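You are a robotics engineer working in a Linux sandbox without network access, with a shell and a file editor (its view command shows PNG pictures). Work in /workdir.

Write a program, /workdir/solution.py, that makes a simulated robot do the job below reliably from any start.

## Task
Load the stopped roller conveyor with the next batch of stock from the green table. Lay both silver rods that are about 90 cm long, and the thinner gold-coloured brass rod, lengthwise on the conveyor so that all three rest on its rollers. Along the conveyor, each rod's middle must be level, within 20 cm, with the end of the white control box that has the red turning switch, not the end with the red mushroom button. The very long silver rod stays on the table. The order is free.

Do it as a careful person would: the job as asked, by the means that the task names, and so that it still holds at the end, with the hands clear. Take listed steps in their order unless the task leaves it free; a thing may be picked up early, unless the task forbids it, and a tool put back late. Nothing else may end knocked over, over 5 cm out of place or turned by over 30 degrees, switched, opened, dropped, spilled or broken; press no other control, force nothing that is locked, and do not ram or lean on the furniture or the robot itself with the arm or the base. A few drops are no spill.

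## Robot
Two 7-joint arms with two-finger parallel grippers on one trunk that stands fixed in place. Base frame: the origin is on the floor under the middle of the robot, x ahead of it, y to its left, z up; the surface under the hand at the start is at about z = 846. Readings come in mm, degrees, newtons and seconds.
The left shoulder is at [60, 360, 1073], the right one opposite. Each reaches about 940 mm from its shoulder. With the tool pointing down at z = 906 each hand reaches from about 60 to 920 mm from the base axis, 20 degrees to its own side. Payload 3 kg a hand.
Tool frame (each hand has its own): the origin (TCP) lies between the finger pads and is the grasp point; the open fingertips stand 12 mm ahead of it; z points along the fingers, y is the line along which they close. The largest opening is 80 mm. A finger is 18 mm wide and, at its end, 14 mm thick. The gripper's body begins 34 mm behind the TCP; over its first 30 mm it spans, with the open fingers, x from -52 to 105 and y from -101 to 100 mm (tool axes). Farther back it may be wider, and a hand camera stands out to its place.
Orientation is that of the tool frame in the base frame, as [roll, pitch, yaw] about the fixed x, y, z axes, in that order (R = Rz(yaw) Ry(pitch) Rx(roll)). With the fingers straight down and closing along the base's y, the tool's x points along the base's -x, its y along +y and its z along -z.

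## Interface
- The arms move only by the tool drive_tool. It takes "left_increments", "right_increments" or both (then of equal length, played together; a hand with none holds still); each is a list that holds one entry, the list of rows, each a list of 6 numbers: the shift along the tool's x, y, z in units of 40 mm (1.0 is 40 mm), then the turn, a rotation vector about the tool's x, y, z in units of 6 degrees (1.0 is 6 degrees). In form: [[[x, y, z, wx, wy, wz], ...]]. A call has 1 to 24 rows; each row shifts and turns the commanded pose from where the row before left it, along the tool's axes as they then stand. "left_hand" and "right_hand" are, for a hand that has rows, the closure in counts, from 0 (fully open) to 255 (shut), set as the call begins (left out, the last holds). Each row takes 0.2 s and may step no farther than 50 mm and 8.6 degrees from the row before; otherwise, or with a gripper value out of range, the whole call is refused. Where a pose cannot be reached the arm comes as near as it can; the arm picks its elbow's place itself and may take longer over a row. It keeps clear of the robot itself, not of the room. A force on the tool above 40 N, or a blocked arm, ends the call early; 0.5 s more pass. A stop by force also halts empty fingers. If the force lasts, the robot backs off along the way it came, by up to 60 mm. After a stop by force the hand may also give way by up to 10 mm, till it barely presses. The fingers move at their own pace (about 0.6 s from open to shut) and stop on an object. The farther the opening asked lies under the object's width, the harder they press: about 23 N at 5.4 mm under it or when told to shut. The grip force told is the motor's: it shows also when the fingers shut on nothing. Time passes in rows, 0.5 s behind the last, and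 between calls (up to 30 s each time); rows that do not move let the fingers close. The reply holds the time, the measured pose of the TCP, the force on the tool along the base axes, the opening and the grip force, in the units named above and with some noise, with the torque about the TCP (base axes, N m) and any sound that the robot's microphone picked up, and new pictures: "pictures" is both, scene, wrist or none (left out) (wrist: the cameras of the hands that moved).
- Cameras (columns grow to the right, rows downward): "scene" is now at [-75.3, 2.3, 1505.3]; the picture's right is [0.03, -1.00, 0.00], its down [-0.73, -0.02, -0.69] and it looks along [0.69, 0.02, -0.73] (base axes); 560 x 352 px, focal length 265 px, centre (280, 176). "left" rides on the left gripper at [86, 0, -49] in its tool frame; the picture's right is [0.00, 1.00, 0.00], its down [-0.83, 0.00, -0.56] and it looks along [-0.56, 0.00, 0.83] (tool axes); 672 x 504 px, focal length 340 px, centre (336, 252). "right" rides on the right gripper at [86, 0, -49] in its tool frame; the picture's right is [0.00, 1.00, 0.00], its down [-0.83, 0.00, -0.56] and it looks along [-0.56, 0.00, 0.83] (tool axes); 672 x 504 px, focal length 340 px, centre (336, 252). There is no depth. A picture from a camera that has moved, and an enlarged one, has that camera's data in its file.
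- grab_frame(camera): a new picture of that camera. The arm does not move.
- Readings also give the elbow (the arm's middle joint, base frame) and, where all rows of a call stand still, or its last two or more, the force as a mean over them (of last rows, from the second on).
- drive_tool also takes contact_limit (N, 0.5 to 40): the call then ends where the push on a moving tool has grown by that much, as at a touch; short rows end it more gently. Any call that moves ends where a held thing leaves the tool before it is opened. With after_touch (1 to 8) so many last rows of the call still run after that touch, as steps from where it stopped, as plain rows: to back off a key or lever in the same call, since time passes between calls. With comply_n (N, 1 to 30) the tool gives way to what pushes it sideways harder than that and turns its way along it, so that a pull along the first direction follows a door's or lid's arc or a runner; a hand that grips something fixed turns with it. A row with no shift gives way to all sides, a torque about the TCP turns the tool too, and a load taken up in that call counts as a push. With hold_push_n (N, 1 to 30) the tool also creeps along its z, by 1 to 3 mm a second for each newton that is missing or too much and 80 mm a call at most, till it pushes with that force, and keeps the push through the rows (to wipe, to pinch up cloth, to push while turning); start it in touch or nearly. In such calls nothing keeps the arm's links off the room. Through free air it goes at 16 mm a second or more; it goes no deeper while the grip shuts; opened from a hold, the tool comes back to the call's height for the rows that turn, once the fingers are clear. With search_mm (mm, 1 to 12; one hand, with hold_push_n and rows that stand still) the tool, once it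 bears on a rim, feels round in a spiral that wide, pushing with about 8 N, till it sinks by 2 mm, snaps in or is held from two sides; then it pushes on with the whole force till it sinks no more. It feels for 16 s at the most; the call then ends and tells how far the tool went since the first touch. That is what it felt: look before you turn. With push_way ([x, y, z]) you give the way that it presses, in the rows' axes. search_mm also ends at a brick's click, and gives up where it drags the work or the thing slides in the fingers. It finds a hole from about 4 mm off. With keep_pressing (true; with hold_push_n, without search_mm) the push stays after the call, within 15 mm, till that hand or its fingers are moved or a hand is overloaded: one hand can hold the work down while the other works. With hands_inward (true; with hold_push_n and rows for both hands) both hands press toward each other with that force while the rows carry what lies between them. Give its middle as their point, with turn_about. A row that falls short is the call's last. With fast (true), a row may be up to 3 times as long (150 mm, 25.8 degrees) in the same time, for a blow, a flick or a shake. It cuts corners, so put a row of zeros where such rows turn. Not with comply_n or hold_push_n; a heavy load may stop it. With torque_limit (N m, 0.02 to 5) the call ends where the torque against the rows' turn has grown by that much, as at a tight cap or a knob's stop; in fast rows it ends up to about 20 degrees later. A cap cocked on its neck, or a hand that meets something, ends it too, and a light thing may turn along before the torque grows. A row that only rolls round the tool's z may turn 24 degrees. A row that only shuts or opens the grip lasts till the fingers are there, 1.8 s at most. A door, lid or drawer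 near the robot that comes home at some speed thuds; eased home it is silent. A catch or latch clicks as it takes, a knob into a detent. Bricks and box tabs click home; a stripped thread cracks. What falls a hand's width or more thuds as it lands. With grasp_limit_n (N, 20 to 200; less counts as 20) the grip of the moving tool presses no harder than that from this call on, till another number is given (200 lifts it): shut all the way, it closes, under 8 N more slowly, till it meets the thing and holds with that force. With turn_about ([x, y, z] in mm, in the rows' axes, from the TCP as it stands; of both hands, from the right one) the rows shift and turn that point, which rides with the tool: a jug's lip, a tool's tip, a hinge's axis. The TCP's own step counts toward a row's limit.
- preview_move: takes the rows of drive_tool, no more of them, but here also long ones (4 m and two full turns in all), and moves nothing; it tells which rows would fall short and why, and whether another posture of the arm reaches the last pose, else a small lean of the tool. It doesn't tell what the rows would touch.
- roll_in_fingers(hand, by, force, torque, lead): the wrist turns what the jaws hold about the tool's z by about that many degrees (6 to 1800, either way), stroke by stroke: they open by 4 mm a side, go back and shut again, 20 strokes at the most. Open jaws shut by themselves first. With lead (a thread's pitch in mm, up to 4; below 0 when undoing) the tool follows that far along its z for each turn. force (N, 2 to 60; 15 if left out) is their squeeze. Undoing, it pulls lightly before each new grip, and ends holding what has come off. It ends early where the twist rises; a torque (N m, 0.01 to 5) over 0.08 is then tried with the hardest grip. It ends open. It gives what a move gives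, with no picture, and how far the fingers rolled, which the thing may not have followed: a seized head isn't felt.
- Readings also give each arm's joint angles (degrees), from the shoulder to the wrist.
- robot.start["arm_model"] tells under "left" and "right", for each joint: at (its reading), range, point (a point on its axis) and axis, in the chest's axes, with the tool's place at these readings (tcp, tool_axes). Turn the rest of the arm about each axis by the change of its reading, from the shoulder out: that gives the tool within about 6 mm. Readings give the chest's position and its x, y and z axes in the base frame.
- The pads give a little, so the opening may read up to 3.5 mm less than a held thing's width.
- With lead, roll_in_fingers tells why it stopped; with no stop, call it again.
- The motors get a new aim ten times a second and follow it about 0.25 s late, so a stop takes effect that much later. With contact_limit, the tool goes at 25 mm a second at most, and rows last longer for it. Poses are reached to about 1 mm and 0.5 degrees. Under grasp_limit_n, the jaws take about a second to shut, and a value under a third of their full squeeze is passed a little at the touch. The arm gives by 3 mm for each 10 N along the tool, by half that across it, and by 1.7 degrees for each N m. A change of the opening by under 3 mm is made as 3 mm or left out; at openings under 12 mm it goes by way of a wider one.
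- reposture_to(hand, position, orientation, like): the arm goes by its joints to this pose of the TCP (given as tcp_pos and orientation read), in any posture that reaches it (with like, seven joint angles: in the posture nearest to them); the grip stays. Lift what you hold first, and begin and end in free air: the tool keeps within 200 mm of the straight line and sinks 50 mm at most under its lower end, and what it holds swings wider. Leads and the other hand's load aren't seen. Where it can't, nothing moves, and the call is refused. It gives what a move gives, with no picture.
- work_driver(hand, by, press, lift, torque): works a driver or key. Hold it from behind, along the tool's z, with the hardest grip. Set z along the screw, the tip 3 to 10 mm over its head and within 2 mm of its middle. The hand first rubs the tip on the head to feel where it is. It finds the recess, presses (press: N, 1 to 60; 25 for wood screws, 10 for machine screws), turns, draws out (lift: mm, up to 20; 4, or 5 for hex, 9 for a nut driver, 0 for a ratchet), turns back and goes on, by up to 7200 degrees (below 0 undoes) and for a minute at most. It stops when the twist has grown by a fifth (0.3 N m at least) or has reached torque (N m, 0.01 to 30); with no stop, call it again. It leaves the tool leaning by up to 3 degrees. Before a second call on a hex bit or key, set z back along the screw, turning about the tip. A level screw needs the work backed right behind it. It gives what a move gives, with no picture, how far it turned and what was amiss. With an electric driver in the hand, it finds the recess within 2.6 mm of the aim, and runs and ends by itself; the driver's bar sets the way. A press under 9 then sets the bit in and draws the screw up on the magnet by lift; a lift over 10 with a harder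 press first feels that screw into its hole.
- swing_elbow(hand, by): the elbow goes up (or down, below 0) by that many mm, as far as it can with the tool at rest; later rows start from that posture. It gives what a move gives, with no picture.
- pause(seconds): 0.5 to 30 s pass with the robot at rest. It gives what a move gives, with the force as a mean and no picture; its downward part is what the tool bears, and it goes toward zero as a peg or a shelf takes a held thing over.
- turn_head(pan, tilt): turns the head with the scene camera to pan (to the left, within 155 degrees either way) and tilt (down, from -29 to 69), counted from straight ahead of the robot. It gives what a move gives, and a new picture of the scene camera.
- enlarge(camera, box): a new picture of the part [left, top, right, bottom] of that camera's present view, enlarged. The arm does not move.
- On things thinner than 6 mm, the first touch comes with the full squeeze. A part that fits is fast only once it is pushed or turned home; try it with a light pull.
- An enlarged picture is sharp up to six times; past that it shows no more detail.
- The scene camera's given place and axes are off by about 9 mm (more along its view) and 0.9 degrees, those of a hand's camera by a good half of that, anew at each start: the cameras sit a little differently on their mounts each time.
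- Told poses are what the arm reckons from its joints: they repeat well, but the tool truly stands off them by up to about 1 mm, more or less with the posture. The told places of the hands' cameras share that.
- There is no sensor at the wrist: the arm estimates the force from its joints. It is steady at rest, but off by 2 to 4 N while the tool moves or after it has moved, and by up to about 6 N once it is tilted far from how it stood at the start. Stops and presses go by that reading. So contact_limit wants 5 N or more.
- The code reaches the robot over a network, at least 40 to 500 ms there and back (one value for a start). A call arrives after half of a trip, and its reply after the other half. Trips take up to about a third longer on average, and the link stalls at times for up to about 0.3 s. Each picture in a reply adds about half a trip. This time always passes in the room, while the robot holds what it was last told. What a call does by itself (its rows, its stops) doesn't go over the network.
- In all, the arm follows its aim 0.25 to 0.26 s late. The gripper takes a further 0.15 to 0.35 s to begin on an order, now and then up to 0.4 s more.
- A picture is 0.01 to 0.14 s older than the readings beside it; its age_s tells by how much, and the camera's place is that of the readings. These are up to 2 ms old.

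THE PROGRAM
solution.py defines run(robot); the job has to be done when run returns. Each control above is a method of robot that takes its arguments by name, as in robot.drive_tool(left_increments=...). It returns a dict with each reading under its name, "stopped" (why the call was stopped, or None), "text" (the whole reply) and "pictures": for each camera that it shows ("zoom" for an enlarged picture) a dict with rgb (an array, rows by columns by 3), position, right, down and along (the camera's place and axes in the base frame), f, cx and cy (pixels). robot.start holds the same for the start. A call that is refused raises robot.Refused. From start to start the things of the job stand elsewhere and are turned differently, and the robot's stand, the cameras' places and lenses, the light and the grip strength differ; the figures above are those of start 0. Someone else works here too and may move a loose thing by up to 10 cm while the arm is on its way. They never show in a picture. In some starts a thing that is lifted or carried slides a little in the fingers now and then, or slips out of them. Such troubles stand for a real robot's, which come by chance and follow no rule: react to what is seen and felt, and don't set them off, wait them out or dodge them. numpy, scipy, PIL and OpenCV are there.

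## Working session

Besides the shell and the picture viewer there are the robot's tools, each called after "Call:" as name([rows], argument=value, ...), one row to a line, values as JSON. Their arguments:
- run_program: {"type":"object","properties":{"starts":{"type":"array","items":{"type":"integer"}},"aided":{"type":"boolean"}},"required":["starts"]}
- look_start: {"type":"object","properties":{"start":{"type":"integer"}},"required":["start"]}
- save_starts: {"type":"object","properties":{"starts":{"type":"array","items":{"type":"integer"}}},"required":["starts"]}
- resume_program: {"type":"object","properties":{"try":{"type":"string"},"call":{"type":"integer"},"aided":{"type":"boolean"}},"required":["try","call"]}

Start 0 reads:
t: 0.0
left_tcp_pos: [576.7, 186.0, 1095.0]
left_orientation: [180.0, 0.0, 179.9]
left_ft_force: [0.0, 0.0, 0.0]
left_ft_torque: [0.0, 0.0, 0.0]
left_gripper_width: 80.2
left_gripper_force: 0.1
left_joint angles: [13.1, -1.4, 5.5, 116.6, 0.1, 64.8, 18.4]
left_elbow: [130.9, 335.0, 1391.1]
right_tcp_pos: [501.1, -201.4, 1090.4]
right_orientation: [180.0, 0.0, 180.0]
right_ft_force: [0.0, 0.0, 0.0]
right_ft_torque: [0.0, 0.0, 0.0]
right_gripper_width: 80.2
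right_gripper_force: 0.1
right_joint angles: [11.4, -14.5, 7.9, 131.6, 2.2, 62.9, 18.1]
right_elbow: [58.0, -349.1, 1399.0]
chest position: [-0.0, -0.1, 1073.0]
chest axes: [[1.0, 0.0, 0.0], [0.0, 1.0, 0.0], [0.0, 0.0, 1.0]]
head pan, tilt: [1.5, 46.7]
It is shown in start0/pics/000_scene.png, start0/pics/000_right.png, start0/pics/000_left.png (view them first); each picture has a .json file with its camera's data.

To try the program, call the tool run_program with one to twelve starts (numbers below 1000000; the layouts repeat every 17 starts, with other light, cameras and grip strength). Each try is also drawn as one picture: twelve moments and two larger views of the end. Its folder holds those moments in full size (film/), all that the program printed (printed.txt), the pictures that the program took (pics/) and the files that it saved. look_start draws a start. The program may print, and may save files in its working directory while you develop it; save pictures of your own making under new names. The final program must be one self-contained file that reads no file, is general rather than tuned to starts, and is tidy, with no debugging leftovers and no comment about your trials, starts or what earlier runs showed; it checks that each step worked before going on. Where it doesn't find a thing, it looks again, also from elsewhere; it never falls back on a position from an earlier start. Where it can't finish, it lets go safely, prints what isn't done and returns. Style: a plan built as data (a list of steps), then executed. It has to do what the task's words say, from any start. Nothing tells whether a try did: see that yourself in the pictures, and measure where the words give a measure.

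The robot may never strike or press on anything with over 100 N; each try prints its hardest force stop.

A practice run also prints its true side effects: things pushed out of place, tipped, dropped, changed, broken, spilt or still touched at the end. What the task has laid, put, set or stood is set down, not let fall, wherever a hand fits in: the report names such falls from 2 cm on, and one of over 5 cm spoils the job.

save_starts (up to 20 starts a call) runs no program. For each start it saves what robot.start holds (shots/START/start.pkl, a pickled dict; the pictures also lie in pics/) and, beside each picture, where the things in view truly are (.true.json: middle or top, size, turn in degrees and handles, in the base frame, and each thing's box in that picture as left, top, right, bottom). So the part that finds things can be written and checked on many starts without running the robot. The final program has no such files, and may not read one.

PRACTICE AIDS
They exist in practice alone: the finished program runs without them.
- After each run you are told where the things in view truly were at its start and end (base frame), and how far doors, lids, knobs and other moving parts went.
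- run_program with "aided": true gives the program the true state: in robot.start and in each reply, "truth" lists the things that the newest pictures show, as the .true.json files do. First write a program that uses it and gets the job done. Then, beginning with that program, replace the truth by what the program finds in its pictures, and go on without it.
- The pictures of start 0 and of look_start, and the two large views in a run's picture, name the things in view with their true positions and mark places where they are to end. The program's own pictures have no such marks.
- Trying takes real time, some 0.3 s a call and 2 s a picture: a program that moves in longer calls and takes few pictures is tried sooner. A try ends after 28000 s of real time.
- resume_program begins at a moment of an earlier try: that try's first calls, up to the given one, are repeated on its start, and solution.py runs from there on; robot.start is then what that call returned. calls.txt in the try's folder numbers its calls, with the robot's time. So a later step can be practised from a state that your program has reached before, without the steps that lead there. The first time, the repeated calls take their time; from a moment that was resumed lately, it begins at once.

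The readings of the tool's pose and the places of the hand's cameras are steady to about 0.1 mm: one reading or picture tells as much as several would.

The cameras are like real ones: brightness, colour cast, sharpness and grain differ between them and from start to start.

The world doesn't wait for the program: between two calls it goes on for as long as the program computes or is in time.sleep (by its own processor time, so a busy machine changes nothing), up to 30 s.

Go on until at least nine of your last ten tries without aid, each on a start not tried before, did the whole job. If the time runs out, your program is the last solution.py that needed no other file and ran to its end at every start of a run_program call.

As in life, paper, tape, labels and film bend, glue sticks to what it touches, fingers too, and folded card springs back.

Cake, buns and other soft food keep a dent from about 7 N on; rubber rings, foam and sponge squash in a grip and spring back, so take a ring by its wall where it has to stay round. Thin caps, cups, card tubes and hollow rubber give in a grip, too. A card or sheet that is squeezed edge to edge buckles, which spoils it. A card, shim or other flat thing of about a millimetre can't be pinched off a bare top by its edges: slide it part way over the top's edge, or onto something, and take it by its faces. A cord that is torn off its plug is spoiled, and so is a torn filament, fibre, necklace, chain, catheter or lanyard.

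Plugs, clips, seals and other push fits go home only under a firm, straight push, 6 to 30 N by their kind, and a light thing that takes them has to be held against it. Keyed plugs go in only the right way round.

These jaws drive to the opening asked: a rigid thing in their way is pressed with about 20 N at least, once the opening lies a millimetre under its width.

```bash
cd /workdir; ls -laR . | head -50; cat start0/pics/*.json; nproc; free -g; python3 -c "import cv2, scipy, numpy; print(cv2.__version__, scipy.__version__, numpy.__version__)"
```

```text
.:
total 16
drwxr-xr-x  4 agent agent 4096 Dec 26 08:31 .
drwxr-xr-x 22 root  root  4096 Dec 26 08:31 ..
drwxr-xr-x  2 agent agent 4096 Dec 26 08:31 pics
drwxr-xr-x  3 agent agent 4096 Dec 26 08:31 start0

./pics:
total 8
drwxr-xr-x 2 agent agent 4096 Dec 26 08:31 .
drwxr-xr-x 4 agent agent 4096 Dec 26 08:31 ..

./start0:
total 12
drwxr-xr-x 3 agent agent 4096 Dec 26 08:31 .
drwxr-xr-x 4 agent agent 4096 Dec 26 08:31 ..
drwxr-xr-x 2 agent agent 4096 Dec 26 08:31 pics

./start0/pics:
total 1140
drwxr-xr-x 2 agent agent   4096 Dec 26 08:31 .
drwxr-xr-x 3 agent agent   4096 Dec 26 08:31 ..
-rw-r--r-- 1 agent agent    191 Jan  1  1970 000_left.json
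-rw-r--r-- 1 agent agent 373613 Jan  1  1970 000_left.png
-rw-r--r-- 1 agent agent    195 Jan  1  1970 000_right.json
-rw-r--r-- 1 agent agent 464503 Jan  1  1970 000_right.png
-rw-r--r-- 1 agent agent    194 Jan  1  1970 000_scene.json
-rw-r--r-- 1 agent agent 299670 Jan  1  1970 000_scene.png
{"position": [490.9, 185.6, 1144.4], "right": [0.0021, 1.0, 0.0013], "down": [0.8269, -0.0024, 0.5623], "along": [0.5623, -0.0, -0.8269], "f": 340.1, "cx": 336.0, "cy": 252.0, "age_s": 0.051}{"position": [415.5, -201.1, 1139.9], "right": [0.0012, 1.0, 0.0001], "down": [0.8267, -0.0011, 0.5626], "along": [0.5626, -0.0006, -0.8267], "f": 340.1, "cx": 336.0, "cy": 252.0, "age_s": 0.047}{"position": [-75.3, 2.3, 1505.3], "right": [0.0258, -0.9997, 0.0], "down": [-0.7277, -0.0188, -0.6857], "along": [0.6854, 0.0177, -0.7279], "f": 265.1, "cx": 280.0, "cy": 176.0, "age_s": 0.034}2
               total        used        free      shared  buff/cache   available
Mem:               3           0           3           0           0           3
Swap:              0           0           0
4.12.0 1.16.1 2.3.5
```

View /workdir/start0/pics/000_scene.png

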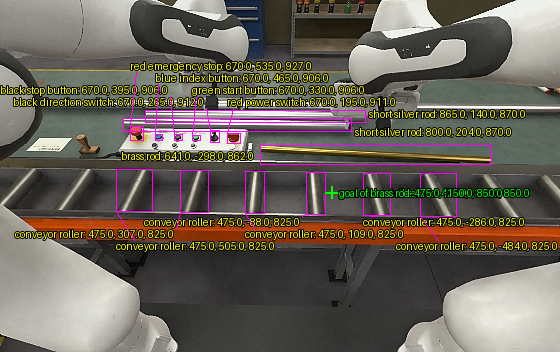

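View /workdir/start0/pics/000_right.png

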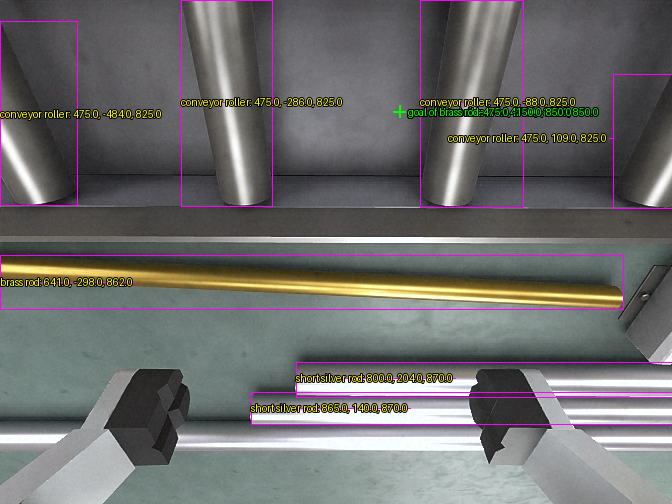

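View /workdir/start0/pics/000_left.png

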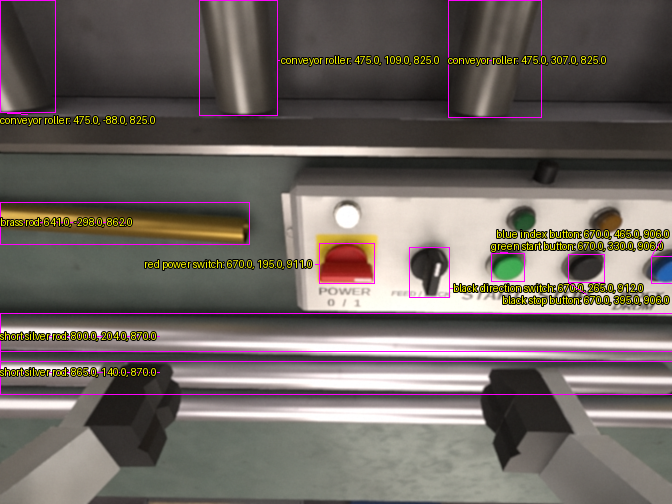

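Call:
save_starts(starts=[0,1,2,3,4,5,6,7,8,9,10,11,12,13,14,15,16])

```text
shots/0: start.pkl, pics/000_scene.true.json, pics/000_right.true.json, pics/000_left.true.json
shots/1: start.pkl, pics/000_scene.true.json, pics/000_right.true.json, pics/000_left.true.json
shots/2: start.pkl, pics/000_scene.true.json, pics/000_right.true.json, pics/000_left.true.json
shots/3: start.pkl, pics/000_scene.true.json, pics/000_right.true.json, pics/000_left.true.json
shots/4: start.pkl, pics/000_scene.true.json, pics/000_right.true.json, pics/000_left.true.json
shots/5: start.pkl, pics/000_scene.true.json, pics/000_right.true.json, pics/000_left.true.json
shots/6: start.pkl, pics/000_scene.true.json, pics/000_right.true.json, pics/000_left.true.json
shots/7: start.pkl, pics/000_scene.true.json, pics/000_right.true.json, pics/000_left.true.json
shots/8: start.pkl, pics/000_scene.true.json, pics/000_right.true.json, pics/000_left.true.json
shots/9: start.pkl, pics/000_scene.true.json, pics/000_right.true.json, pics/000_left.true.json
shots/10: start.pkl, pics/000_scene.true.json, pics/000_right.true.json, pics/000_left.true.json
shots/11: start.pkl, pics/000_scene.true.json, pics/000_right.true.json, pics/000_left.true.json
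shots/12: start.pkl, pics/000_scene.true.json, pics/000_right.true.json, pics/000_left.true.json
shots/13: start.pkl, pics/000_scene.true.json, pics/000_right.true.json, pics/000_left.true.json
shots/14: start.pkl, pics/000_scene.true.json, pics/000_right.true.json, pics/000_left.true.json
shots/15: start.pkl, pics/000_scene.true.json, pics/000_right.true.json, pics/000_left.true.json
shots/16: start.pkl, pics/000_scene.true.json, pics/000_right.true.json, pics/000_left.true.json
```

Call:
look_start(start=1)

```text
t: 0.0
left_tcp_pos: [596.2, 139.0, 1169.9]
left_orientation: [180.0, 0.0, -180.0]
left_ft_force: [0.0, 0.0, 0.0]
left_ft_torque: [0.0, 0.0, 0.0]
left_gripper_width: 79.9
left_gripper_force: 0.1
left_joint angles: [18.1, 3.1, 4.4, 100.0, -0.2, 76.9, 22.5]
left_elbow: [152.0, 323.1, 1383.9]
right_tcp_pos: [554.3, -282.8, 1071.1]
right_orientation: [180.0, 0.0, 180.0]
right_ft_force: [0.0, 0.0, 0.0]
right_ft_torque: [0.0, 0.0, 0.0]
right_gripper_width: 79.9
right_gripper_force: 0.0
right_joint angles: [5.0, -8.0, 3.7, 127.8, 0.6, 60.2, 8.4]
right_elbow: [97.0, -351.2, 1397.1]
chest position: [-0.1, 0.2, 1073.1]
chest axes: [[1.0, 0.0, 0.0], [0.0, 1.0, 0.0], [0.0, 0.0, 1.0]]
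head pan, tilt: [4.1, 36.9]
pictures: runs/002_start1/pics/000_scene.png, runs/002_start1/pics/000_right.png, runs/002_start1/pics/000_left.png
```

```bash
cd /workdir; cat shots/0/pics/000_scene.true.json; echo; python3 -c "
import pickle
s=pickle.load(open('shots/0/start.pkl','rb'))
for k,v in s.items():
    if k=='pictures':
        for c,p in v.items(): print(c,{a:(b.shape if a=='rgb' else b) for a,b in p.items()})
    else: print(k,repr(v))
"
```

```text
{"time_s": 0.0, "things": [{"name": "short silver rod", "centre": [800.0, 204.0, 870.0], "size": [40.0, 900.0, 40.0], "yaw": 0.0, "tilt": 0, "foot_top_z": [850.0, 890.0], "box": [123, 118, 351, 131]}, {"name": "roller conveyor", "top": [475.0, -150.0, 850.0], "size": [176.0, 3200.0], "yaw": 0.0}, {"name": "short silver rod", "centre": [865.0, 140.0, 870.0], "size": [40.0, 900.0, 40.0], "yaw": 0.0, "tilt": 0, "foot_top_z": [850.0, 890.0], "box": [145, 110, 365, 122]}, {"name": "brass rod", "centre": [641.0, -298.0, 862.0], "size": [25.0, 800.0, 25.0], "yaw": 177.0, "tilt": 0, "foot_top_z": [850.0, 875.0], "box": [260, 145, 491, 164]}, {"name": "red power switch", "centre": [670.0, 195.0, 911.0], "handles": [[670.0, 195.0, 918.0]], "moves": "turns", "axis": [0.0, 0.0, -1.0], "pivot": [670.0, 195.0, 900.0], "now": 90.0, "shut_open": [0.0, 90.0], "box": [227, 133, 240, 143]}, {"name": "black direction switch", "centre": [670.0, 265.0, 912.0], "handles": [[670.0, 265.0, 918.0]], "moves": "turns", "axis": [0.0, 0.0, -1.0], "pivot": [670.0, 265.0, 900.0], "now": 0.0, "shut_open": [0.0, 60.0], "box": [210, 130, 219, 142]}, {"name": "green start button", "centre": [670.0, 330.0, 906.0], "handles": [[670.0, 330.0, 912.0]], "moves": "slides", "axis": [0.0, 0.0, -1.0], "now": -0.0, "shut_open": [0.0, 5.0], "box": [192, 135, 200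, 140]}, {"name": "conveyor roller", "centre": [475.0, -286.0, 825.0], "moves": "turns", "axis": [-1.0, 0.0, 0.0], "pivot": [475.0, -286.0, 825.0], "now": 0.0, "shut_open": [0.0, 360.0], "box": [363, 173, 390, 215]}, {"name": "conveyor roller", "centre": [475.0, -88.0, 825.0], "moves": "turns", "axis": [-1.0, 0.0, 0.0], "pivot": [475.0, -88.0, 825.0], "now": 0.0, "shut_open": [0.0, 360.0], "box": [306, 172, 325, 214]}, {"name": "black stop button", "centre": [670.0, 395.0, 906.0], "handles": [[670.0, 395.0, 912.0]], "moves": "slides", "axis": [0.0, 0.0, -1.0], "now": -0.0, "shut_open": [0.0, 5.0], "box": [174, 134, 182, 140]}, {"name": "conveyor roller", "centre": [475.0, 109.0, 825.0], "moves": "turns", "axis": [-1.0, 0.0, 0.0], "pivot": [475.0, 109.0, 825.0], "now": 0.0, "shut_open": [0.0, 360.0], "box": [245, 171, 264, 213]}, {"name": "conveyor roller", "centre": [475.0, 307.0, 825.0], "moves": "turns", "axis": [-1.0, 0.0, 0.0], "pivot": [475.0, 307.0, 825.0], "now": 0.0, "shut_open": [0.0, 360.0], "box": [180, 170, 208, 212]}, {"name": "blue index button", "centre": [670.0, 465.0, 906.0], "handles": [[670.0, 465.0, 912.0]], "moves": "slides", "axis": [0.0, 0.0, -1.0], "now": -0.0, "shut_open": [0.0, 5.0], "box": [155, 134, 162, 140]}, {"name": "conveyor roller", "centre": [475.0, -484.0, 825.0], "moves": "turns", "axis": [-1.0, 0.0, 0.0], "pivot": [475.0, -484.0, 825.0], "now": 0.0, "shut_open": [0.0, 360.0], "box": [420, 173, 456, 216]}, {"name": "red emergency stop", "centre": [670.0, 535.0, 927.0], "handles": [[670.0, 535.0, 933.0]], "moves": "slides", "axis": [0.0, 0.0, -1.0], "now": 0.0, "shut_open": [0.0, 8.0], "box": [130, 126, 143, 140]}, {"name": "conveyor roller", "centre": [475.0, 505.0, 825.0], "moves": "turns", "axis": [-1.0, 0.0, 0.0], "pivot": [475.0,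 505.0, 825.0], "now": 0.0, "shut_open": [0.0, 360.0], "box": [116, 169, 152, 211]}]}
stopped None
text 't: 0.0\nleft_tcp_pos: [576.7, 186.0, 1095.0]\nleft_orientation: [180.0, 0.0, 179.9]\nleft_ft_force: [0.0, 0.0, 0.0]\nleft_ft_torque: [0.0, 0.0, 0.0]\nleft_gripper_width: 80.2\nleft_gripper_force: 0.1\nleft_joint angles: [13.1, -1.4, 5.5, 116.6, 0.1, 64.8, 18.4]\nleft_elbow: [130.9, 335.0, 1391.1]\nright_tcp_pos: [501.1, -201.4, 1090.4]\nright_orientation: [180.0, 0.0, 180.0]\nright_ft_force: [0.0, 0.0, 0.0]\nright_ft_torque: [0.0, 0.0, 0.0]\nright_gripper_width: 80.2\nright_gripper_force: 0.1\nright_joint angles: [11.4, -14.5, 7.9, 131.6, 2.2, 62.9, 18.1]\nright_elbow: [58.0, -349.1, 1399.0]\nchest position: [-0.0, -0.1, 1073.0]\nchest axes: [[1.0, 0.0, 0.0], [0.0, 1.0, 0.0], [0.0, 0.0, 1.0]]\nhead pan, tilt: [1.5, 46.7]'
t 0.0
left_tcp_pos [576.7, 186.0, 1095.0]
left_orientation [180.0, 0.0, 179.9]
left_ft_force [0.0, 0.0, 0.0]
left_ft_torque [0.0, 0.0, 0.0]
left_gripper_width 80.2
left_gripper_force 0.1
left_joint angles [13.1, -1.4, 5.5, 116.6, 0.1, 64.8, 18.4]
left_elbow [130.9, 335.0, 1391.1]
right_tcp_pos [501.1, -201.4, 1090.4]
right_orientation [180.0, 0.0, 180.0]
right_ft_force [0.0, 0.0, 0.0]
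right_ft_torque [0.0, 0.0, 0.0]
right_gripper_width 80.2
right_gripper_force 0.1
right_joint angles [11.4, -14.5, 7.9, 131.6, 2.2, 62.9, 18.1]
right_elbow [58.0, -349.1, 1399.0]
chest position [-0.0, -0.1, 1073.0]
chest axes [[1.0, 0.0, 0.0], [0.0, 1.0, 0.0], [0.0, 0.0, 1.0]]
head pan, tilt [1.5, 46.7]
scene {'position': array([ -75.3,    2.3, 1505.3]), 'right': array([ 0.0258, -0.9997,  0.    ]), 'down': array([-0.7277, -0.0188, -0.6857]), 'along': array([ 0.6854,  0.0177, -0.7279]), 'f': 265.1, 'cx': 280.0, 'cy': 176.0, 'age_s': 0.034, 'rgb': (352, 560, 3)}
right {'position': array([ 415.5, -201.1, 1139.9]), 'right': array([1.2e-03, 1.0e+00, 1.0e-04]), 'down': array([ 0.8267, -0.0011,  0.5626]), 'along': array([ 5.626e-01, -6.000e-04, -8.267e-01]), 'f': 340.1, 'cx': 336.0, 'cy': 252.0, 'age_s': 0.047, 'rgb': (504, 672, 3)}
left {'position': array([ 490.9,  185.6, 1144.4]), 'right': array([0.0021, 1.    , 0.0013]), 'down': array([ 0.8269, -0.0024,  0.5623]), 'along': array([ 0.5623, -0.    , -0.8269]), 'f': 340.1, 'cx': 336.0, 'cy': 252.0, 'age_s': 0.051, 'rgb': (504, 672, 3)}
arm_model {'left': {'at': [13.08, -1.4, 5.49, 116.61, 0.13, 64.81, 18.43], 'range': [[-164.0, 164.0], [-99.0, 99.0], [-164.0, 164.0], [6.0, 174.0], [-164.0, 164.0], [-33.0, 179.0], [-209.0, 119.0]], 'point': [[60.0, 360.0, 0.0], [60.0, 360.0, 0.0], [52.5, 361.7, 315.9], [130.7, 335.5, 317.9], [493.4, 213.9, 228.9], [493.4, 213.9, 228.9], [576.8, 186.0, 121.9]], 'axis': [[0.0, 0.0, -1.0], [0.2264, 0.974, 0.0], [0.0238, -0.0055, -0.9997], [0.3185, 0.9479, 0.0023], [-0.8579, 0.2872, 0.4261], [0.3175, 0.9483, 0.0002], [0.0005, -0.0004, 1.0]], 'slides': [False, False, False, False, False, False, False], 'tcp': [576.7, 186.0, 21.9], 'tool_axes': [[-1.0, 0.0015, 0.0005], [0.0015, 1.0, 0.0004], [-0.0005,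 0.0004, -1.0]]}, 'right': {'at': [11.36, -14.5, 7.94, 131.55, 2.21, 62.85, 18.09], 'range': [[-164.0, 164.0], [-99.0, 99.0], [-164.0, 164.0], [6.0, 174.0], [-164.0, 164.0], [-33.0, 179.0], [-209.0, 119.0]], 'point': [[60.0, -360.0, 0.0], [60.0, -360.0, 0.0], [-17.6, -375.6, 305.9], [57.8, -348.8, 326.4], [417.4, -228.4, 224.4], [417.4, -228.4, 224.4], [501.0, -201.2, 117.3]], 'axis': [[0.0, 0.0, 1.0], [-0.197, 0.9804, 0.0], [-0.2454, -0.0493, 0.9682], [-0.3262, 0.9447, -0.0346], [0.8459, 0.2754, -0.4567], [-0.3097, 0.9508, -0.0003], [-0.0004, -0.0004, -1.0]], 'slides': [False, False, False, False, False, False, False], 'tcp': [501.0, -201.2, 17.3], 'tool_axes': [[-1.0, 0.0008, 0.0004], [0.0008, 1.0, -0.0004], [-0.0004, -0.0004, -1.0]]}}
```

```bash
cd /workdir; python3 -c "
import pickle,numpy as np
from PIL import Image
ims=[pickle.load(open(f'shots/{i}/start.pkl','rb'))['pictures']['scene']['rgb'] for i in range(17)]
ims.append(ims[0]*0)
for k in range(2):
    a=np.vstack([np.hstack(ims[k*9+r*3:k*9+r*3+3]) for r in range(3)])
    Image.fromarray(a).save(f'pics/m{k}.png')
"
```

```text
(no output)
```

View /workdir/pics/m0.png

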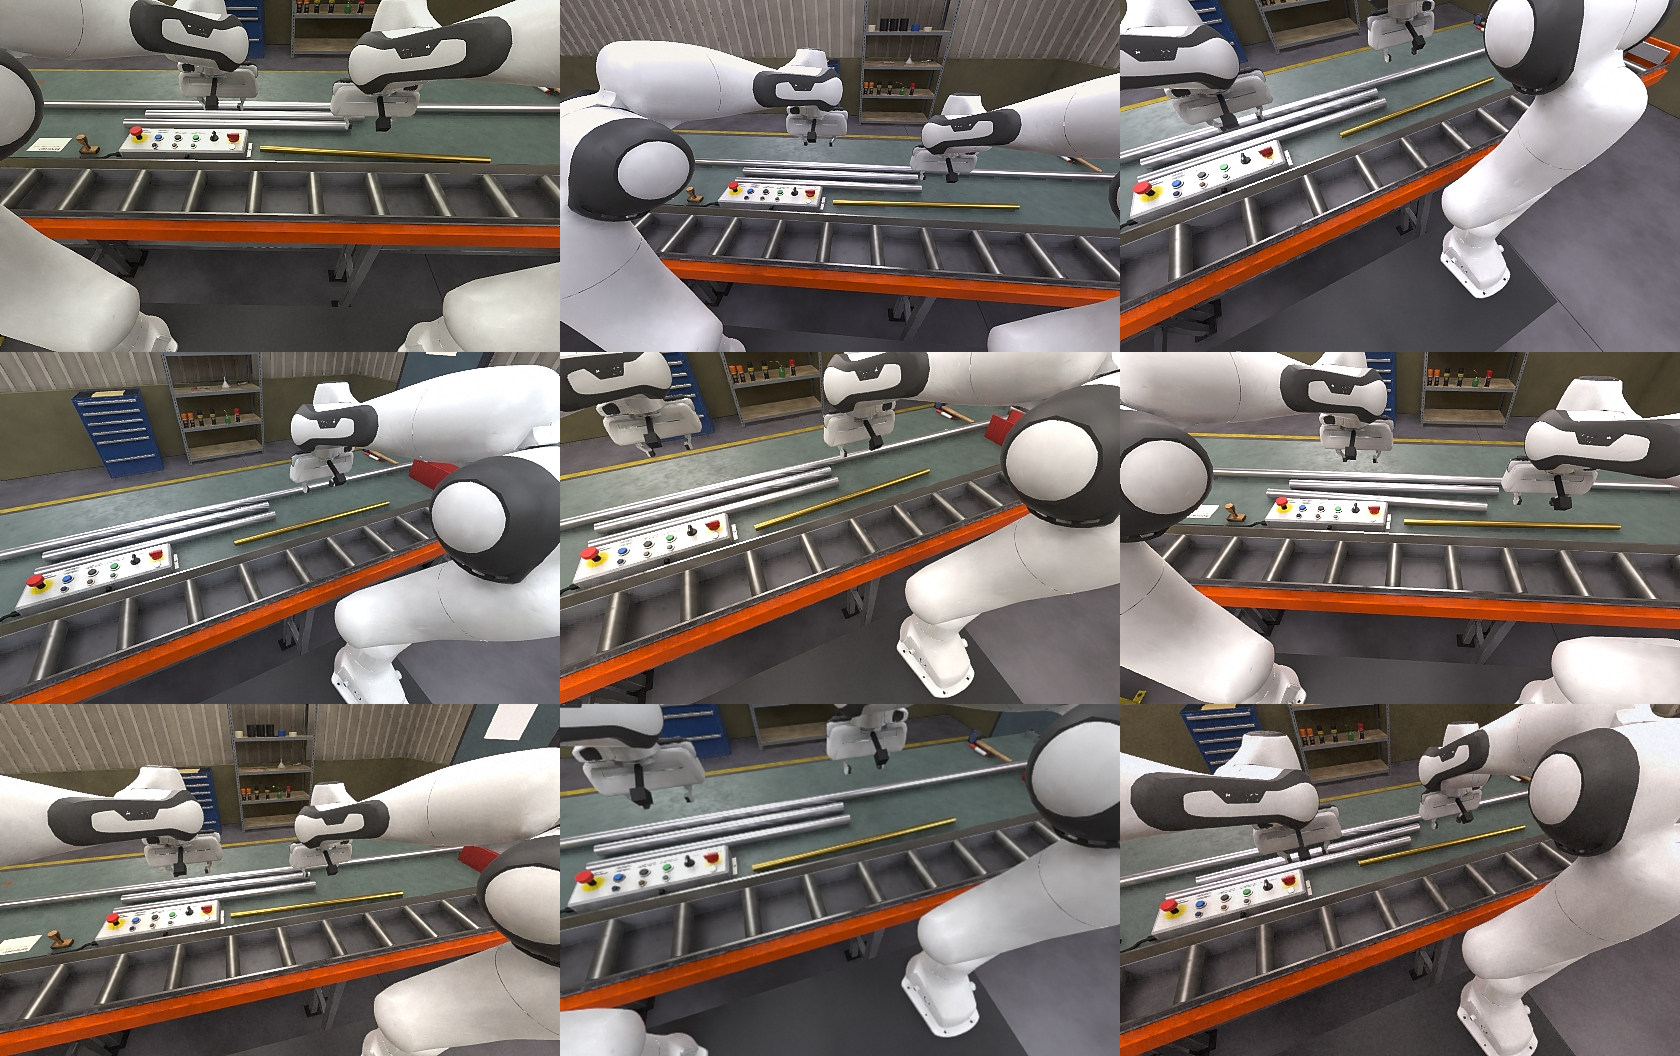

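View /workdir/pics/m1.png

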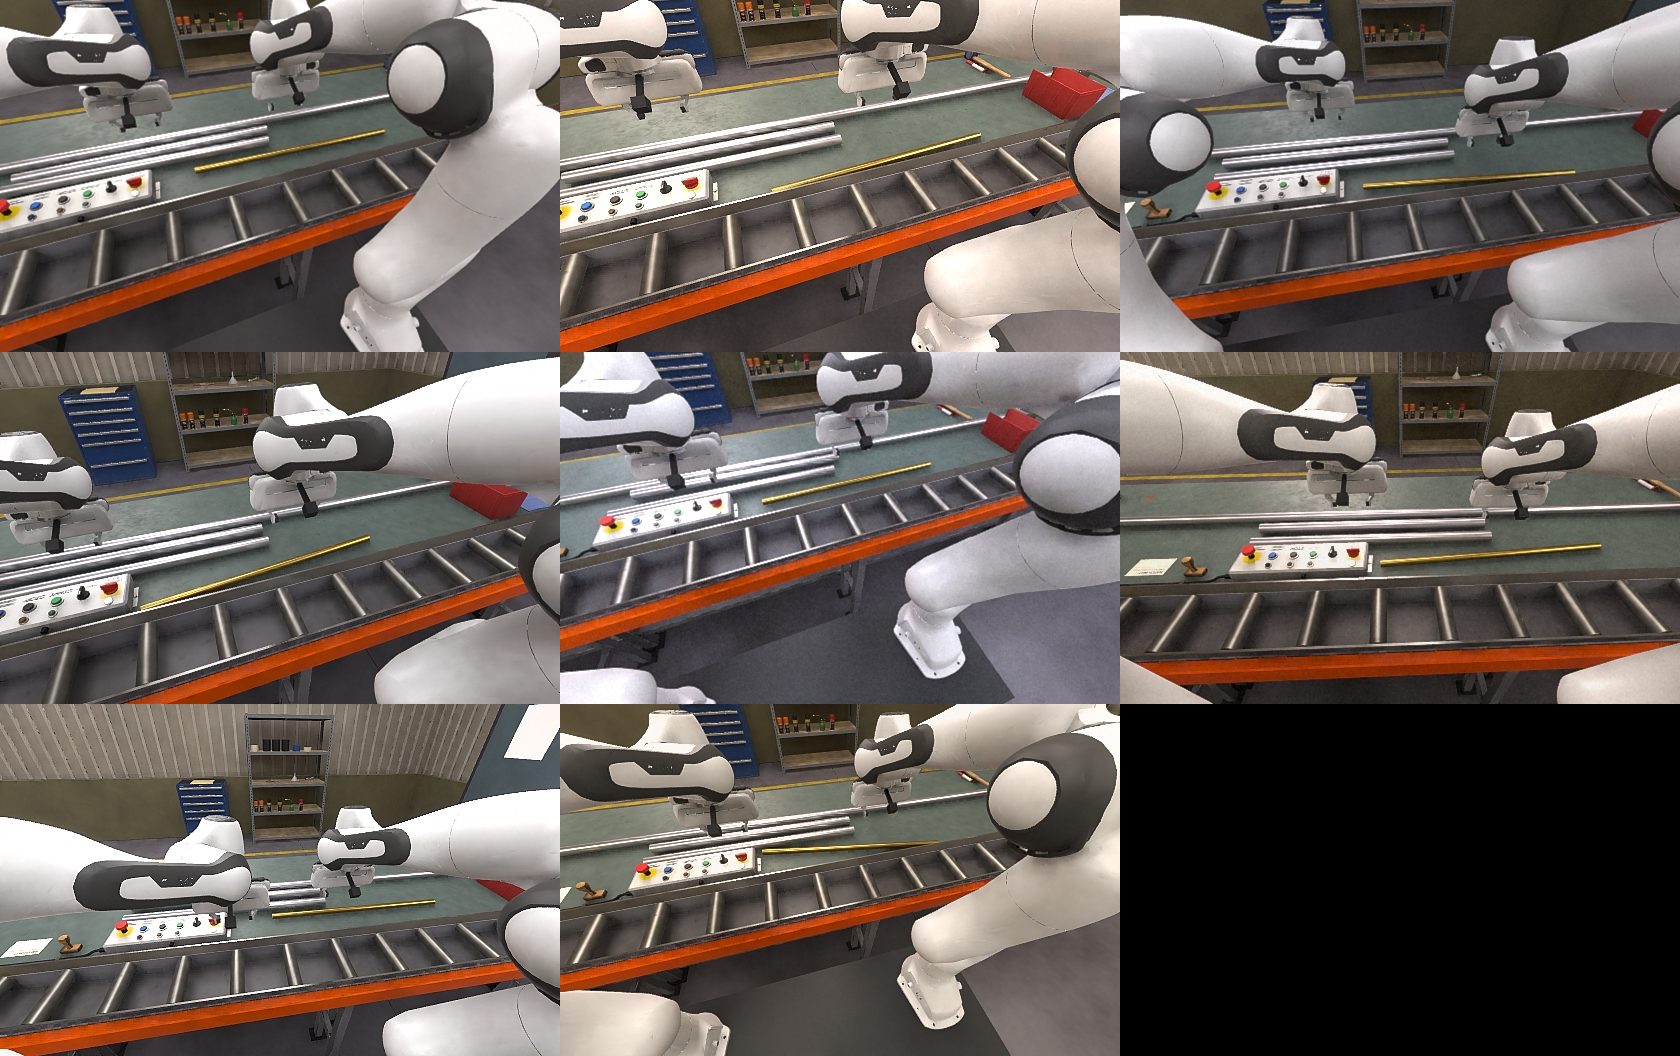

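```bash
cd /workdir; python3 -c "
import json,pickle
for i in range(17):
    d={}
    for c in ['scene','left','right']:
        for t in json.load(open(f'shots/{i}/pics/000_{c}.true.json'))['things']:
            d[(t['name'],tuple(t.get('centre',t.get('top'))))]=t
    s=pickle.load(open(f'shots/{i}/start.pkl','rb'))
    print('---',i,s['left_tcp_pos'],s['right_tcp_pos'],s['head pan, tilt'],s['chest position'],s['pictures']['scene']['f'],s['pictures']['left']['f'])
    for k,t in sorted(d.items()):
        if 'rod' in k[0] or 'roller conv' in k[0] or 'red' in k[0]: print('  ',k,t.get('size'),t.get('yaw'),t.get('now'))
        elif not any(w in k[0] for w in ['roller','button','switch']): print('  ??',t)
"
```

```text
--- 0 [576.7, 186.0, 1095.0] [501.1, -201.4, 1090.4] [1.5, 46.7] [-0.0, -0.1, 1073.0] 265.1 340.1
   ('brass rod', (641.0, -298.0, 862.0)) [25.0, 800.0, 25.0] 177.0 None
   ('red emergency stop', (670.0, 535.0, 927.0)) None None 0.0
   ('red power switch', (670.0, 195.0, 911.0)) None None 90.0
   ('roller conveyor', (475.0, -150.0, 850.0)) [176.0, 3200.0] 0.0 None
   ('short silver rod', (800.0, 204.0, 870.0)) [40.0, 900.0, 40.0] 0.0 None
   ('short silver rod', (865.0, 140.0, 870.0)) [40.0, 900.0, 40.0] 0.0 None
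--- 1 [596.2, 139.0, 1169.9] [554.3, -282.8, 1071.1] [4.1, 36.9] [-0.1, 0.2, 1073.1] 211.4 340.1
   ('brass rod', (632.0, -304.0, 862.0)) [25.0, 800.0, 25.0] -178.0 None
   ('long silver rod', (890.0, -150.0, 870.0)) [40.0, 2800.0, 40.0] 0.0 None
   ('red power switch', (620.0, 195.0, 911.0)) None None 90.0
   ('roller conveyor', (425.0, -150.0, 850.0)) [176.0, 3200.0] 0.0 None
   ('short silver rod', (730.0, 140.0, 870.0)) [40.0, 900.0, 40.0] 0.0 None
   ('short silver rod', (815.0, 140.0, 870.0)) [40.0, 900.0, 40.0] 0.0 None
--- 2 [550.9, 95.0, 1094.2] [557.8, -398.9, 1153.5] [-28.7, 52.7] [0.0, 0.2, 1073.0] 237.6 340.1
   ('brass rod', (639.0, -564.0, 862.0)) [25.0, 800.0, 25.0] -178.0 None
   ('red emergency stop', (620.0, 435.0, 927.0)) None None 0.0
   ('red power switch', (620.0, 95.0, 911.0)) None None 90.0
   ('roller conveyor', (425.0, -250.0, 850.0)) [176.0, 3200.0] 0.0 None
   ('short silver rod', (730.0, 40.0, 870.0)) [40.0, 900.0, 40.0] 0.0 None
   ('short silver rod', (815.0, 40.0, 870.0)) [40.0, 900.0, 40.0] 0.0 None
--- 3 [427.7, 562.8, 1127.0] [461.6, -408.8, 1152.8] [-24.2, 39.9] [-0.1, 0.0, 1073.0] 233.3 340.1
   ('brass rod', (612.0, -537.0, 862.0)) [25.0, 800.0, 25.0] 179.0 None
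   ('red emergency stop', (620.0, 485.0, 927.0)) None None 0.0
   ('roller conveyor', (425.0, -200.0, 850.0)) [176.0, 3200.0] 0.0 None
  ?? {'name': 'rubber stamp', 'centre': [600.0, 680.0, 889.0], 'size': [62.0, 32.0, 78.0], 'yaw': 90.0, 'tilt': 0, 'foot_top_z': [850.0, 928.0], 'handles': [[600.0, 680.0, 911.0]]}
   ('short silver rod', (730.0, 90.0, 870.0)) [40.0, 900.0, 40.0] 0.0 None
   ('short silver rod', (815.0, 90.0, 870.0)) [40.0, 900.0, 40.0] 0.0 None
--- 4 [677.1, 161.1, 1170.6] [501.7, -334.9, 1144.2] [-24.3, 46.6] [-0.1, 0.1, 1073.1] 243.0 340.1
   ('brass rod', (619.0, -379.0, 862.0)) [25.0, 800.0, 25.0] -177.0 None
   ('red emergency stop', (620.0, 485.0, 927.0)) None None 0.0
   ('red power switch', (620.0, 145.0, 911.0)) None None 90.0
   ('roller conveyor', (425.0, -200.0, 850.0)) [176.0, 3200.0] 0.0 None
   ('short silver rod', (730.0, 90.0, 870.0)) [40.0, 900.0, 40.0] 0.0 None
   ('short silver rod', (815.0, 90.0, 870.0)) [40.0, 900.0, 40.0] 0.0 None
--- 5 [592.7, 169.7, 1136.1] [454.3, -314.1, 1108.3] [3.3, 45.1] [0.1, -0.1, 1073.0] 249.4 340.1
   ('brass rod', (619.0, -367.0, 862.0)) [25.0, 800.0, 25.0] -179.0 None
   ('red emergency stop', (620.0, 485.0, 927.0)) None None 0.0
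   ('red power switch', (620.0, 145.0, 911.0)) None None 90.0
   ('roller conveyor', (425.0, -200.0, 850.0)) [176.0, 3200.0] 0.0 None
   ('short silver rod', (725.0, 160.0, 870.0)) [40.0, 900.0, 40.0] 177.0 None
   ('short silver rod', (815.0, 90.0, 870.0)) [40.0, 900.0, 40.0] 0.0 None
--- 6 [515.0, 134.0, 1162.2] [498.9, -271.9, 1111.9] [-11.4, 36.9] [-0.2, -0.1, 1073.0] 214.9 340.1
   ('brass rod', (596.0, -345.0, 862.0)) [25.0, 800.0, 25.0] -2.0 None
   ('red emergency stop', (620.0, 485.0, 927.0)) None None 0.0
   ('red power switch', (620.0, 145.0, 911.0)) None None 90.0
   ('roller conveyor', (425.0, -200.0, 850.0)) [176.0, 3200.0] 0.0 None
   ('short silver rod', (730.0, 90.0, 870.0)) [40.0, 900.0, 40.0] 0.0 None
   ('short silver rod', (815.0, 90.0, 870.0)) [40.0, 900.0, 40.0] 0.0 None
--- 7 [511.6, 200.9, 1160.5] [525.8, -290.8, 1160.6] [-17.9, 52.1] [0.0, -0.2, 1072.9] 247.3 340.1
   ('brass rod', (543.0, -318.0, 862.0)) [25.0, 800.0, 25.0] 2.0 None
   ('red emergency stop', (570.0, 535.0, 927.0)) None None 0.0
   ('red power switch', (570.0, 195.0, 911.0)) None None 90.0
   ('roller conveyor', (375.0, -150.0, 850.0)) [176.0, 3200.0] 0.0 None
   ('short silver rod', (680.0, 140.0, 870.0)) [40.0, 900.0, 40.0] 0.0 None
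   ('short silver rod', (765.0, 140.0, 870.0)) [40.0, 900.0, 40.0] 0.0 None
--- 8 [485.3, 5.5, 1100.5] [513.4, -445.5, 1073.8] [-21.7, 45.3] [0.2, -0.0, 1072.9] 246.7 340.1
   ('brass rod', (647.0, -560.0, 862.0)) [25.0, 800.0, 25.0] -3.0 None
   ('red power switch', (620.0, 95.0, 911.0)) None None 90.0
   ('roller conveyor', (425.0, -250.0, 850.0)) [176.0, 3200.0] 0.0 None
   ('short silver rod', (730.0, 40.0, 870.0)) [40.0, 900.0, 40.0] 0.0 None
   ('short silver rod', (796.0, -40.0, 870.0)) [40.0, 900.0, 40.0] -179.0 None
--- 9 [637.8, 116.3, 1097.7] [600.8, -307.4, 1104.1] [-20.4, 44.6] [-0.0, 0.1, 1073.1] 256.3 340.1
   ('brass rod', (653.0, -389.0, 862.0)) [25.0, 800.0, 25.0] 178.0 None
   ('long silver rod', (890.0, -150.0, 870.0)) [40.0, 2800.0, 40.0] 0.0 None
   ('red power switch', (620.0, 195.0, 911.0)) None None 90.0
   ('roller conveyor', (425.0, -150.0, 850.0)) [176.0, 3200.0] 0.0 None
   ('short silver rod', (750.0, 158.0, 870.0)) [40.0, 900.0, 40.0] 179.0 None
   ('short silver rod', (815.0, 140.0, 870.0)) [40.0, 900.0, 40.0] 0.0 None
--- 10 [592.7, 167.1, 1166.7] [481.5, -324.3, 1169.5] [-18.2, 44.8] [0.0, 0.1, 1073.0] 280.9 340.1
   ('brass rod', (570.0, -426.0, 862.0)) [25.0, 800.0, 25.0] 3.0 None
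   ('red power switch', (620.0, 195.0, 911.0)) None None 90.0
   ('roller conveyor', (425.0, -150.0, 850.0)) [176.0, 3200.0] 0.0 None
   ('short silver rod', (730.0, 140.0, 870.0)) [40.0, 900.0, 40.0] 0.0 None
   ('short silver rod', (815.0, 140.0, 870.0)) [40.0, 900.0, 40.0] 0.0 None
--- 11 [684.6, 108.6, 1082.4] [492.4, -370.8, 1066.9] [-10.7, 44.5] [-0.1, -0.1, 1072.9] 247.2 340.1
   ('brass rod', (532.0, -385.0, 862.0)) [25.0, 800.0, 25.0] -4.0 None
   ('long silver rod', (840.0, -200.0, 870.0)) [40.0, 2800.0, 40.0] 0.0 None
   ('red emergency stop', (570.0, 485.0, 927.0)) None None 0.0
   ('red power switch', (570.0, 145.0, 911.0)) None None 90.0
   ('roller conveyor', (375.0, -200.0, 850.0)) [176.0, 3200.0] 0.0 None
   ('short silver rod', (680.0, 90.0, 870.0)) [40.0, 900.0, 40.0] 0.0 None
   ('short silver rod', (765.0, 90.0, 870.0)) [40.0, 900.0, 40.0] 0.0 None
--- 12 [630.7, 273.2, 1067.2] [464.6, -250.7, 1148.9] [-18.9, 35.2] [-0.1, -0.2, 1072.8] 285.7 340.1
   ('brass rod', (592.0, -228.0, 862.0)) [25.0, 800.0, 25.0] 6.0 None
   ('red power switch', (620.0, 245.0, 911.0)) None None 90.0
   ('roller conveyor', (425.0, -100.0, 850.0)) [176.0, 3200.0] 0.0 None
   ('short silver rod', (730.0, 190.0, 870.0)) [40.0, 900.0, 40.0] 0.0 None
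   ('short silver rod', (815.0, 190.0, 870.0)) [40.0, 900.0, 40.0] 0.0 None
--- 13 [489.8, 165.4, 1134.7] [483.5, -270.6, 1146.6] [-19.4, 48.9] [-0.0, -0.0, 1072.9] 230.0 340.1
   ('brass rod', (671.0, -365.0, 862.0)) [25.0, 800.0, 25.0] 0.0 None
   ('red power switch', (670.0, 195.0, 911.0)) None None 90.0
   ('roller conveyor', (475.0, -150.0, 850.0)) [176.0, 3200.0] 0.0 None
   ('short silver rod', (780.0, 140.0, 870.0)) [40.0, 900.0, 40.0] 0.0 None
   ('short silver rod', (879.0, 86.0, 870.0)) [40.0, 900.0, 40.0] -1.0 None
--- 14 [541.1, 120.2, 1128.4] [544.8, -311.8, 1069.7] [-1.5, 38.9] [0.0, 0.0, 1073.0] 255.2 340.1
   ('brass rod', (585.0, -343.0, 862.0)) [25.0, 800.0, 25.0] -176.0 None
   ('long silver rod', (840.0, -200.0, 870.0)) [40.0, 2800.0, 40.0] 0.0 None
   ('red emergency stop', (570.0, 485.0, 927.0)) None None 0.0
   ('red power switch', (570.0, 145.0, 911.0)) None None 90.0
   ('roller conveyor', (375.0, -200.0, 850.0)) [176.0, 3200.0] 0.0 None
   ('short silver rod', (680.0, 90.0, 870.0)) [40.0, 900.0, 40.0] 0.0 None
   ('short silver rod', (765.0, 90.0, 870.0)) [40.0, 900.0, 40.0] 0.0 None
--- 15 [408.6, 39.5, 1109.1] [492.3, -306.5, 1098.7] [-8.1, 33.2] [0.0, 0.2, 1073.0] 219.5 340.1
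   ('brass rod', (661.0, -496.0, 862.0)) [25.0, 800.0, 25.0] -1.0 None
   ('red power switch', (620.0, 145.0, 911.0)) None None 90.0
   ('roller conveyor', (425.0, -200.0, 850.0)) [176.0, 3200.0] 0.0 None
   ('short silver rod', (730.0, 90.0, 870.0)) [40.0, 900.0, 40.0] 0.0 None
   ('short silver rod', (815.0, 90.0, 870.0)) [40.0, 900.0, 40.0] 0.0 None
--- 16 [508.0, 164.1, 1116.2] [543.6, -332.1, 1084.4] [-14.8, 49.7] [-0.0, 0.1, 1072.9] 213.7 340.1
   ('brass rod', (616.0, -271.0, 862.0)) [25.0, 800.0, 25.0] 170.0 None
   ('long silver rod', (890.0, -150.0, 870.0)) [40.0, 2800.0, 40.0] 0.0 None
   ('red emergency stop', (620.0, 535.0, 927.0)) None None 0.0
   ('red power switch', (620.0, 195.0, 911.0)) None None 90.0
   ('roller conveyor', (425.0, -150.0, 850.0)) [176.0, 3200.0] 0.0 None
   ('short silver rod', (730.0, 140.0, 870.0)) [40.0, 900.0, 40.0] 0.0 None
   ('short silver rod', (815.0, 140.0, 870.0)) [40.0, 900.0, 40.0] 0.0 None
```

```bash
cd /workdir; python3 -c "
import pickle,numpy as np
from PIL import Image
S=[pickle.load(open(f'shots/{i}/start.pkl','rb'))['pictures'] for i in range(17)]
for k in range(2):
    ims=[]
    for i in range(k*8+1,k*8+9):
        ims+= [S[i]['right']['rgb'],S[i]['left']['rgb']]
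    a=np.vstack([np.hstack(ims[r*4:r*4+4]) for r in range(4)])
    Image.fromarray(a).resize((1792,1344)).save(f'pics/w{k}.png')
"; cat shots/3/pics/000_left.true.json; ls runs/*/*
```

```text
{"time_s": 0.0, "things": [{"name": "short silver rod", "centre": [730.0, 90.0, 870.0], "size": [40.0, 900.0, 40.0], "yaw": 0.0, "tilt": 0, "foot_top_z": [850.0, 890.0], "box": [0, 344, 325, 374]}, {"name": "roller conveyor", "top": [425.0, -200.0, 850.0], "size": [176.0, 3200.0], "yaw": 0.0}, {"name": "short silver rod", "centre": [815.0, 90.0, 870.0], "size": [40.0, 900.0, 40.0], "yaw": 0.0, "tilt": 0, "foot_top_z": [850.0, 890.0], "box": [0, 377, 326, 409]}, {"name": "brass rod", "centre": [612.0, -537.0, 862.0], "size": [25.0, 800.0, 25.0], "yaw": 179.0, "tilt": 0, "foot_top_z": [850.0, 875.0]}, {"name": "red emergency stop", "centre": [620.0, 485.0, 927.0], "handles": [[620.0, 485.0, 933.0]], "moves": "slides", "axis": [0.0, 0.0, -1.0], "now": 0.0, "shut_open": [0.0, 8.0], "box": [249, 311, 289, 356]}, {"name": "conveyor roller", "centre": [425.0, 652.0, 825.0], "moves": "turns", "axis": [-1.0, 0.0, 0.0], "pivot": [425.0, 652.0, 825.0], "now": 0.0, "shut_open": [0.0, 360.0], "box": [399, 11, 481, 214]}, {"name": "conveyor roller", "centre": [425.0, 455.0, 825.0], "moves": "turns", "axis": [-1.0, 0.0, 0.0], "pivot": [425.0, 455.0, 825.0], "now": 0.0, "shut_open": [0.0, 360.0], "box": [190, 11, 271, 213]}, {"name": "rubber stamp", "centre": [600.0, 680.0, 889.0], "size": [62.0, 32.0, 78.0], "yaw": 90.0, "tilt": 0, "foot_top_z": [850.0, 928.0], "handles": [[600.0, 680.0, 911.0]], "box": [412, 269, 469, 327]}, {"name": "blue index button", "centre": [620.0, 415.0, 906.0], "handles": [[620.0, 415.0, 912.0]], "moves": "slides", "axis": [0.0, 0.0, -1.0], "now": -0.0, "shut_open": [0.0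, 5.0], "box": [199, 311, 223, 331]}, {"name": "conveyor roller", "centre": [425.0, -336.0, 825.0], "moves": "turns", "axis": [-1.0, 0.0, 0.0], "pivot": [425.0, -336.0, 825.0], "now": 0.0, "shut_open": [0.0, 360.0]}, {"name": "conveyor roller", "centre": [425.0, -534.0, 825.0], "moves": "turns", "axis": [-1.0, 0.0, 0.0], "pivot": [425.0, -534.0, 825.0], "now": 0.0, "shut_open": [0.0, 360.0]}, {"name": "black stop button", "centre": [620.0, 345.0, 906.0], "handles": [[620.0, 345.0, 912.0]], "moves": "slides", "axis": [0.0, 0.0, -1.0], "now": -0.0, "shut_open": [0.0, 5.0], "box": [137, 311, 162, 330]}, {"name": "green start button", "centre": [620.0, 280.0, 906.0], "handles": [[620.0, 280.0, 912.0]], "moves": "slides", "axis": [0.0, 0.0, -1.0], "now": -0.0, "shut_open": [0.0, 5.0], "box": [79, 310, 105, 329]}, {"name": "conveyor roller", "centre": [425.0, 850.0, 825.0], "moves": "turns", "axis": [-1.0, 0.0, 0.0], "pivot": [425.0, 850.0, 825.0], "now": 0.0, "shut_open": [0.0, 360.0], "box": [570, 16, 672, 216]}, {"name": "conveyor roller", "centre": [425.0, -138.0, 825.0], "moves": "turns", "axis": [-1.0, 0.0, 0.0], "pivot": [425.0, -138.0, 825.0], "now": 0.0, "shut_open": [0.0, 360.0]}, {"name": "conveyor roller", "centre": [425.0, 257.0, 825.0], "moves": "turns", "axis": [-1.0, 0.0, 0.0], "pivot": [425.0, 257.0, 825.0], "now": 0.0, "shut_open": [0.0, 360.0], "box": [0, 15, 103, 212]}]}000_left.json
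000_left.png
000_right.json
000_right.png
000_scene.json
000_scene.png
```

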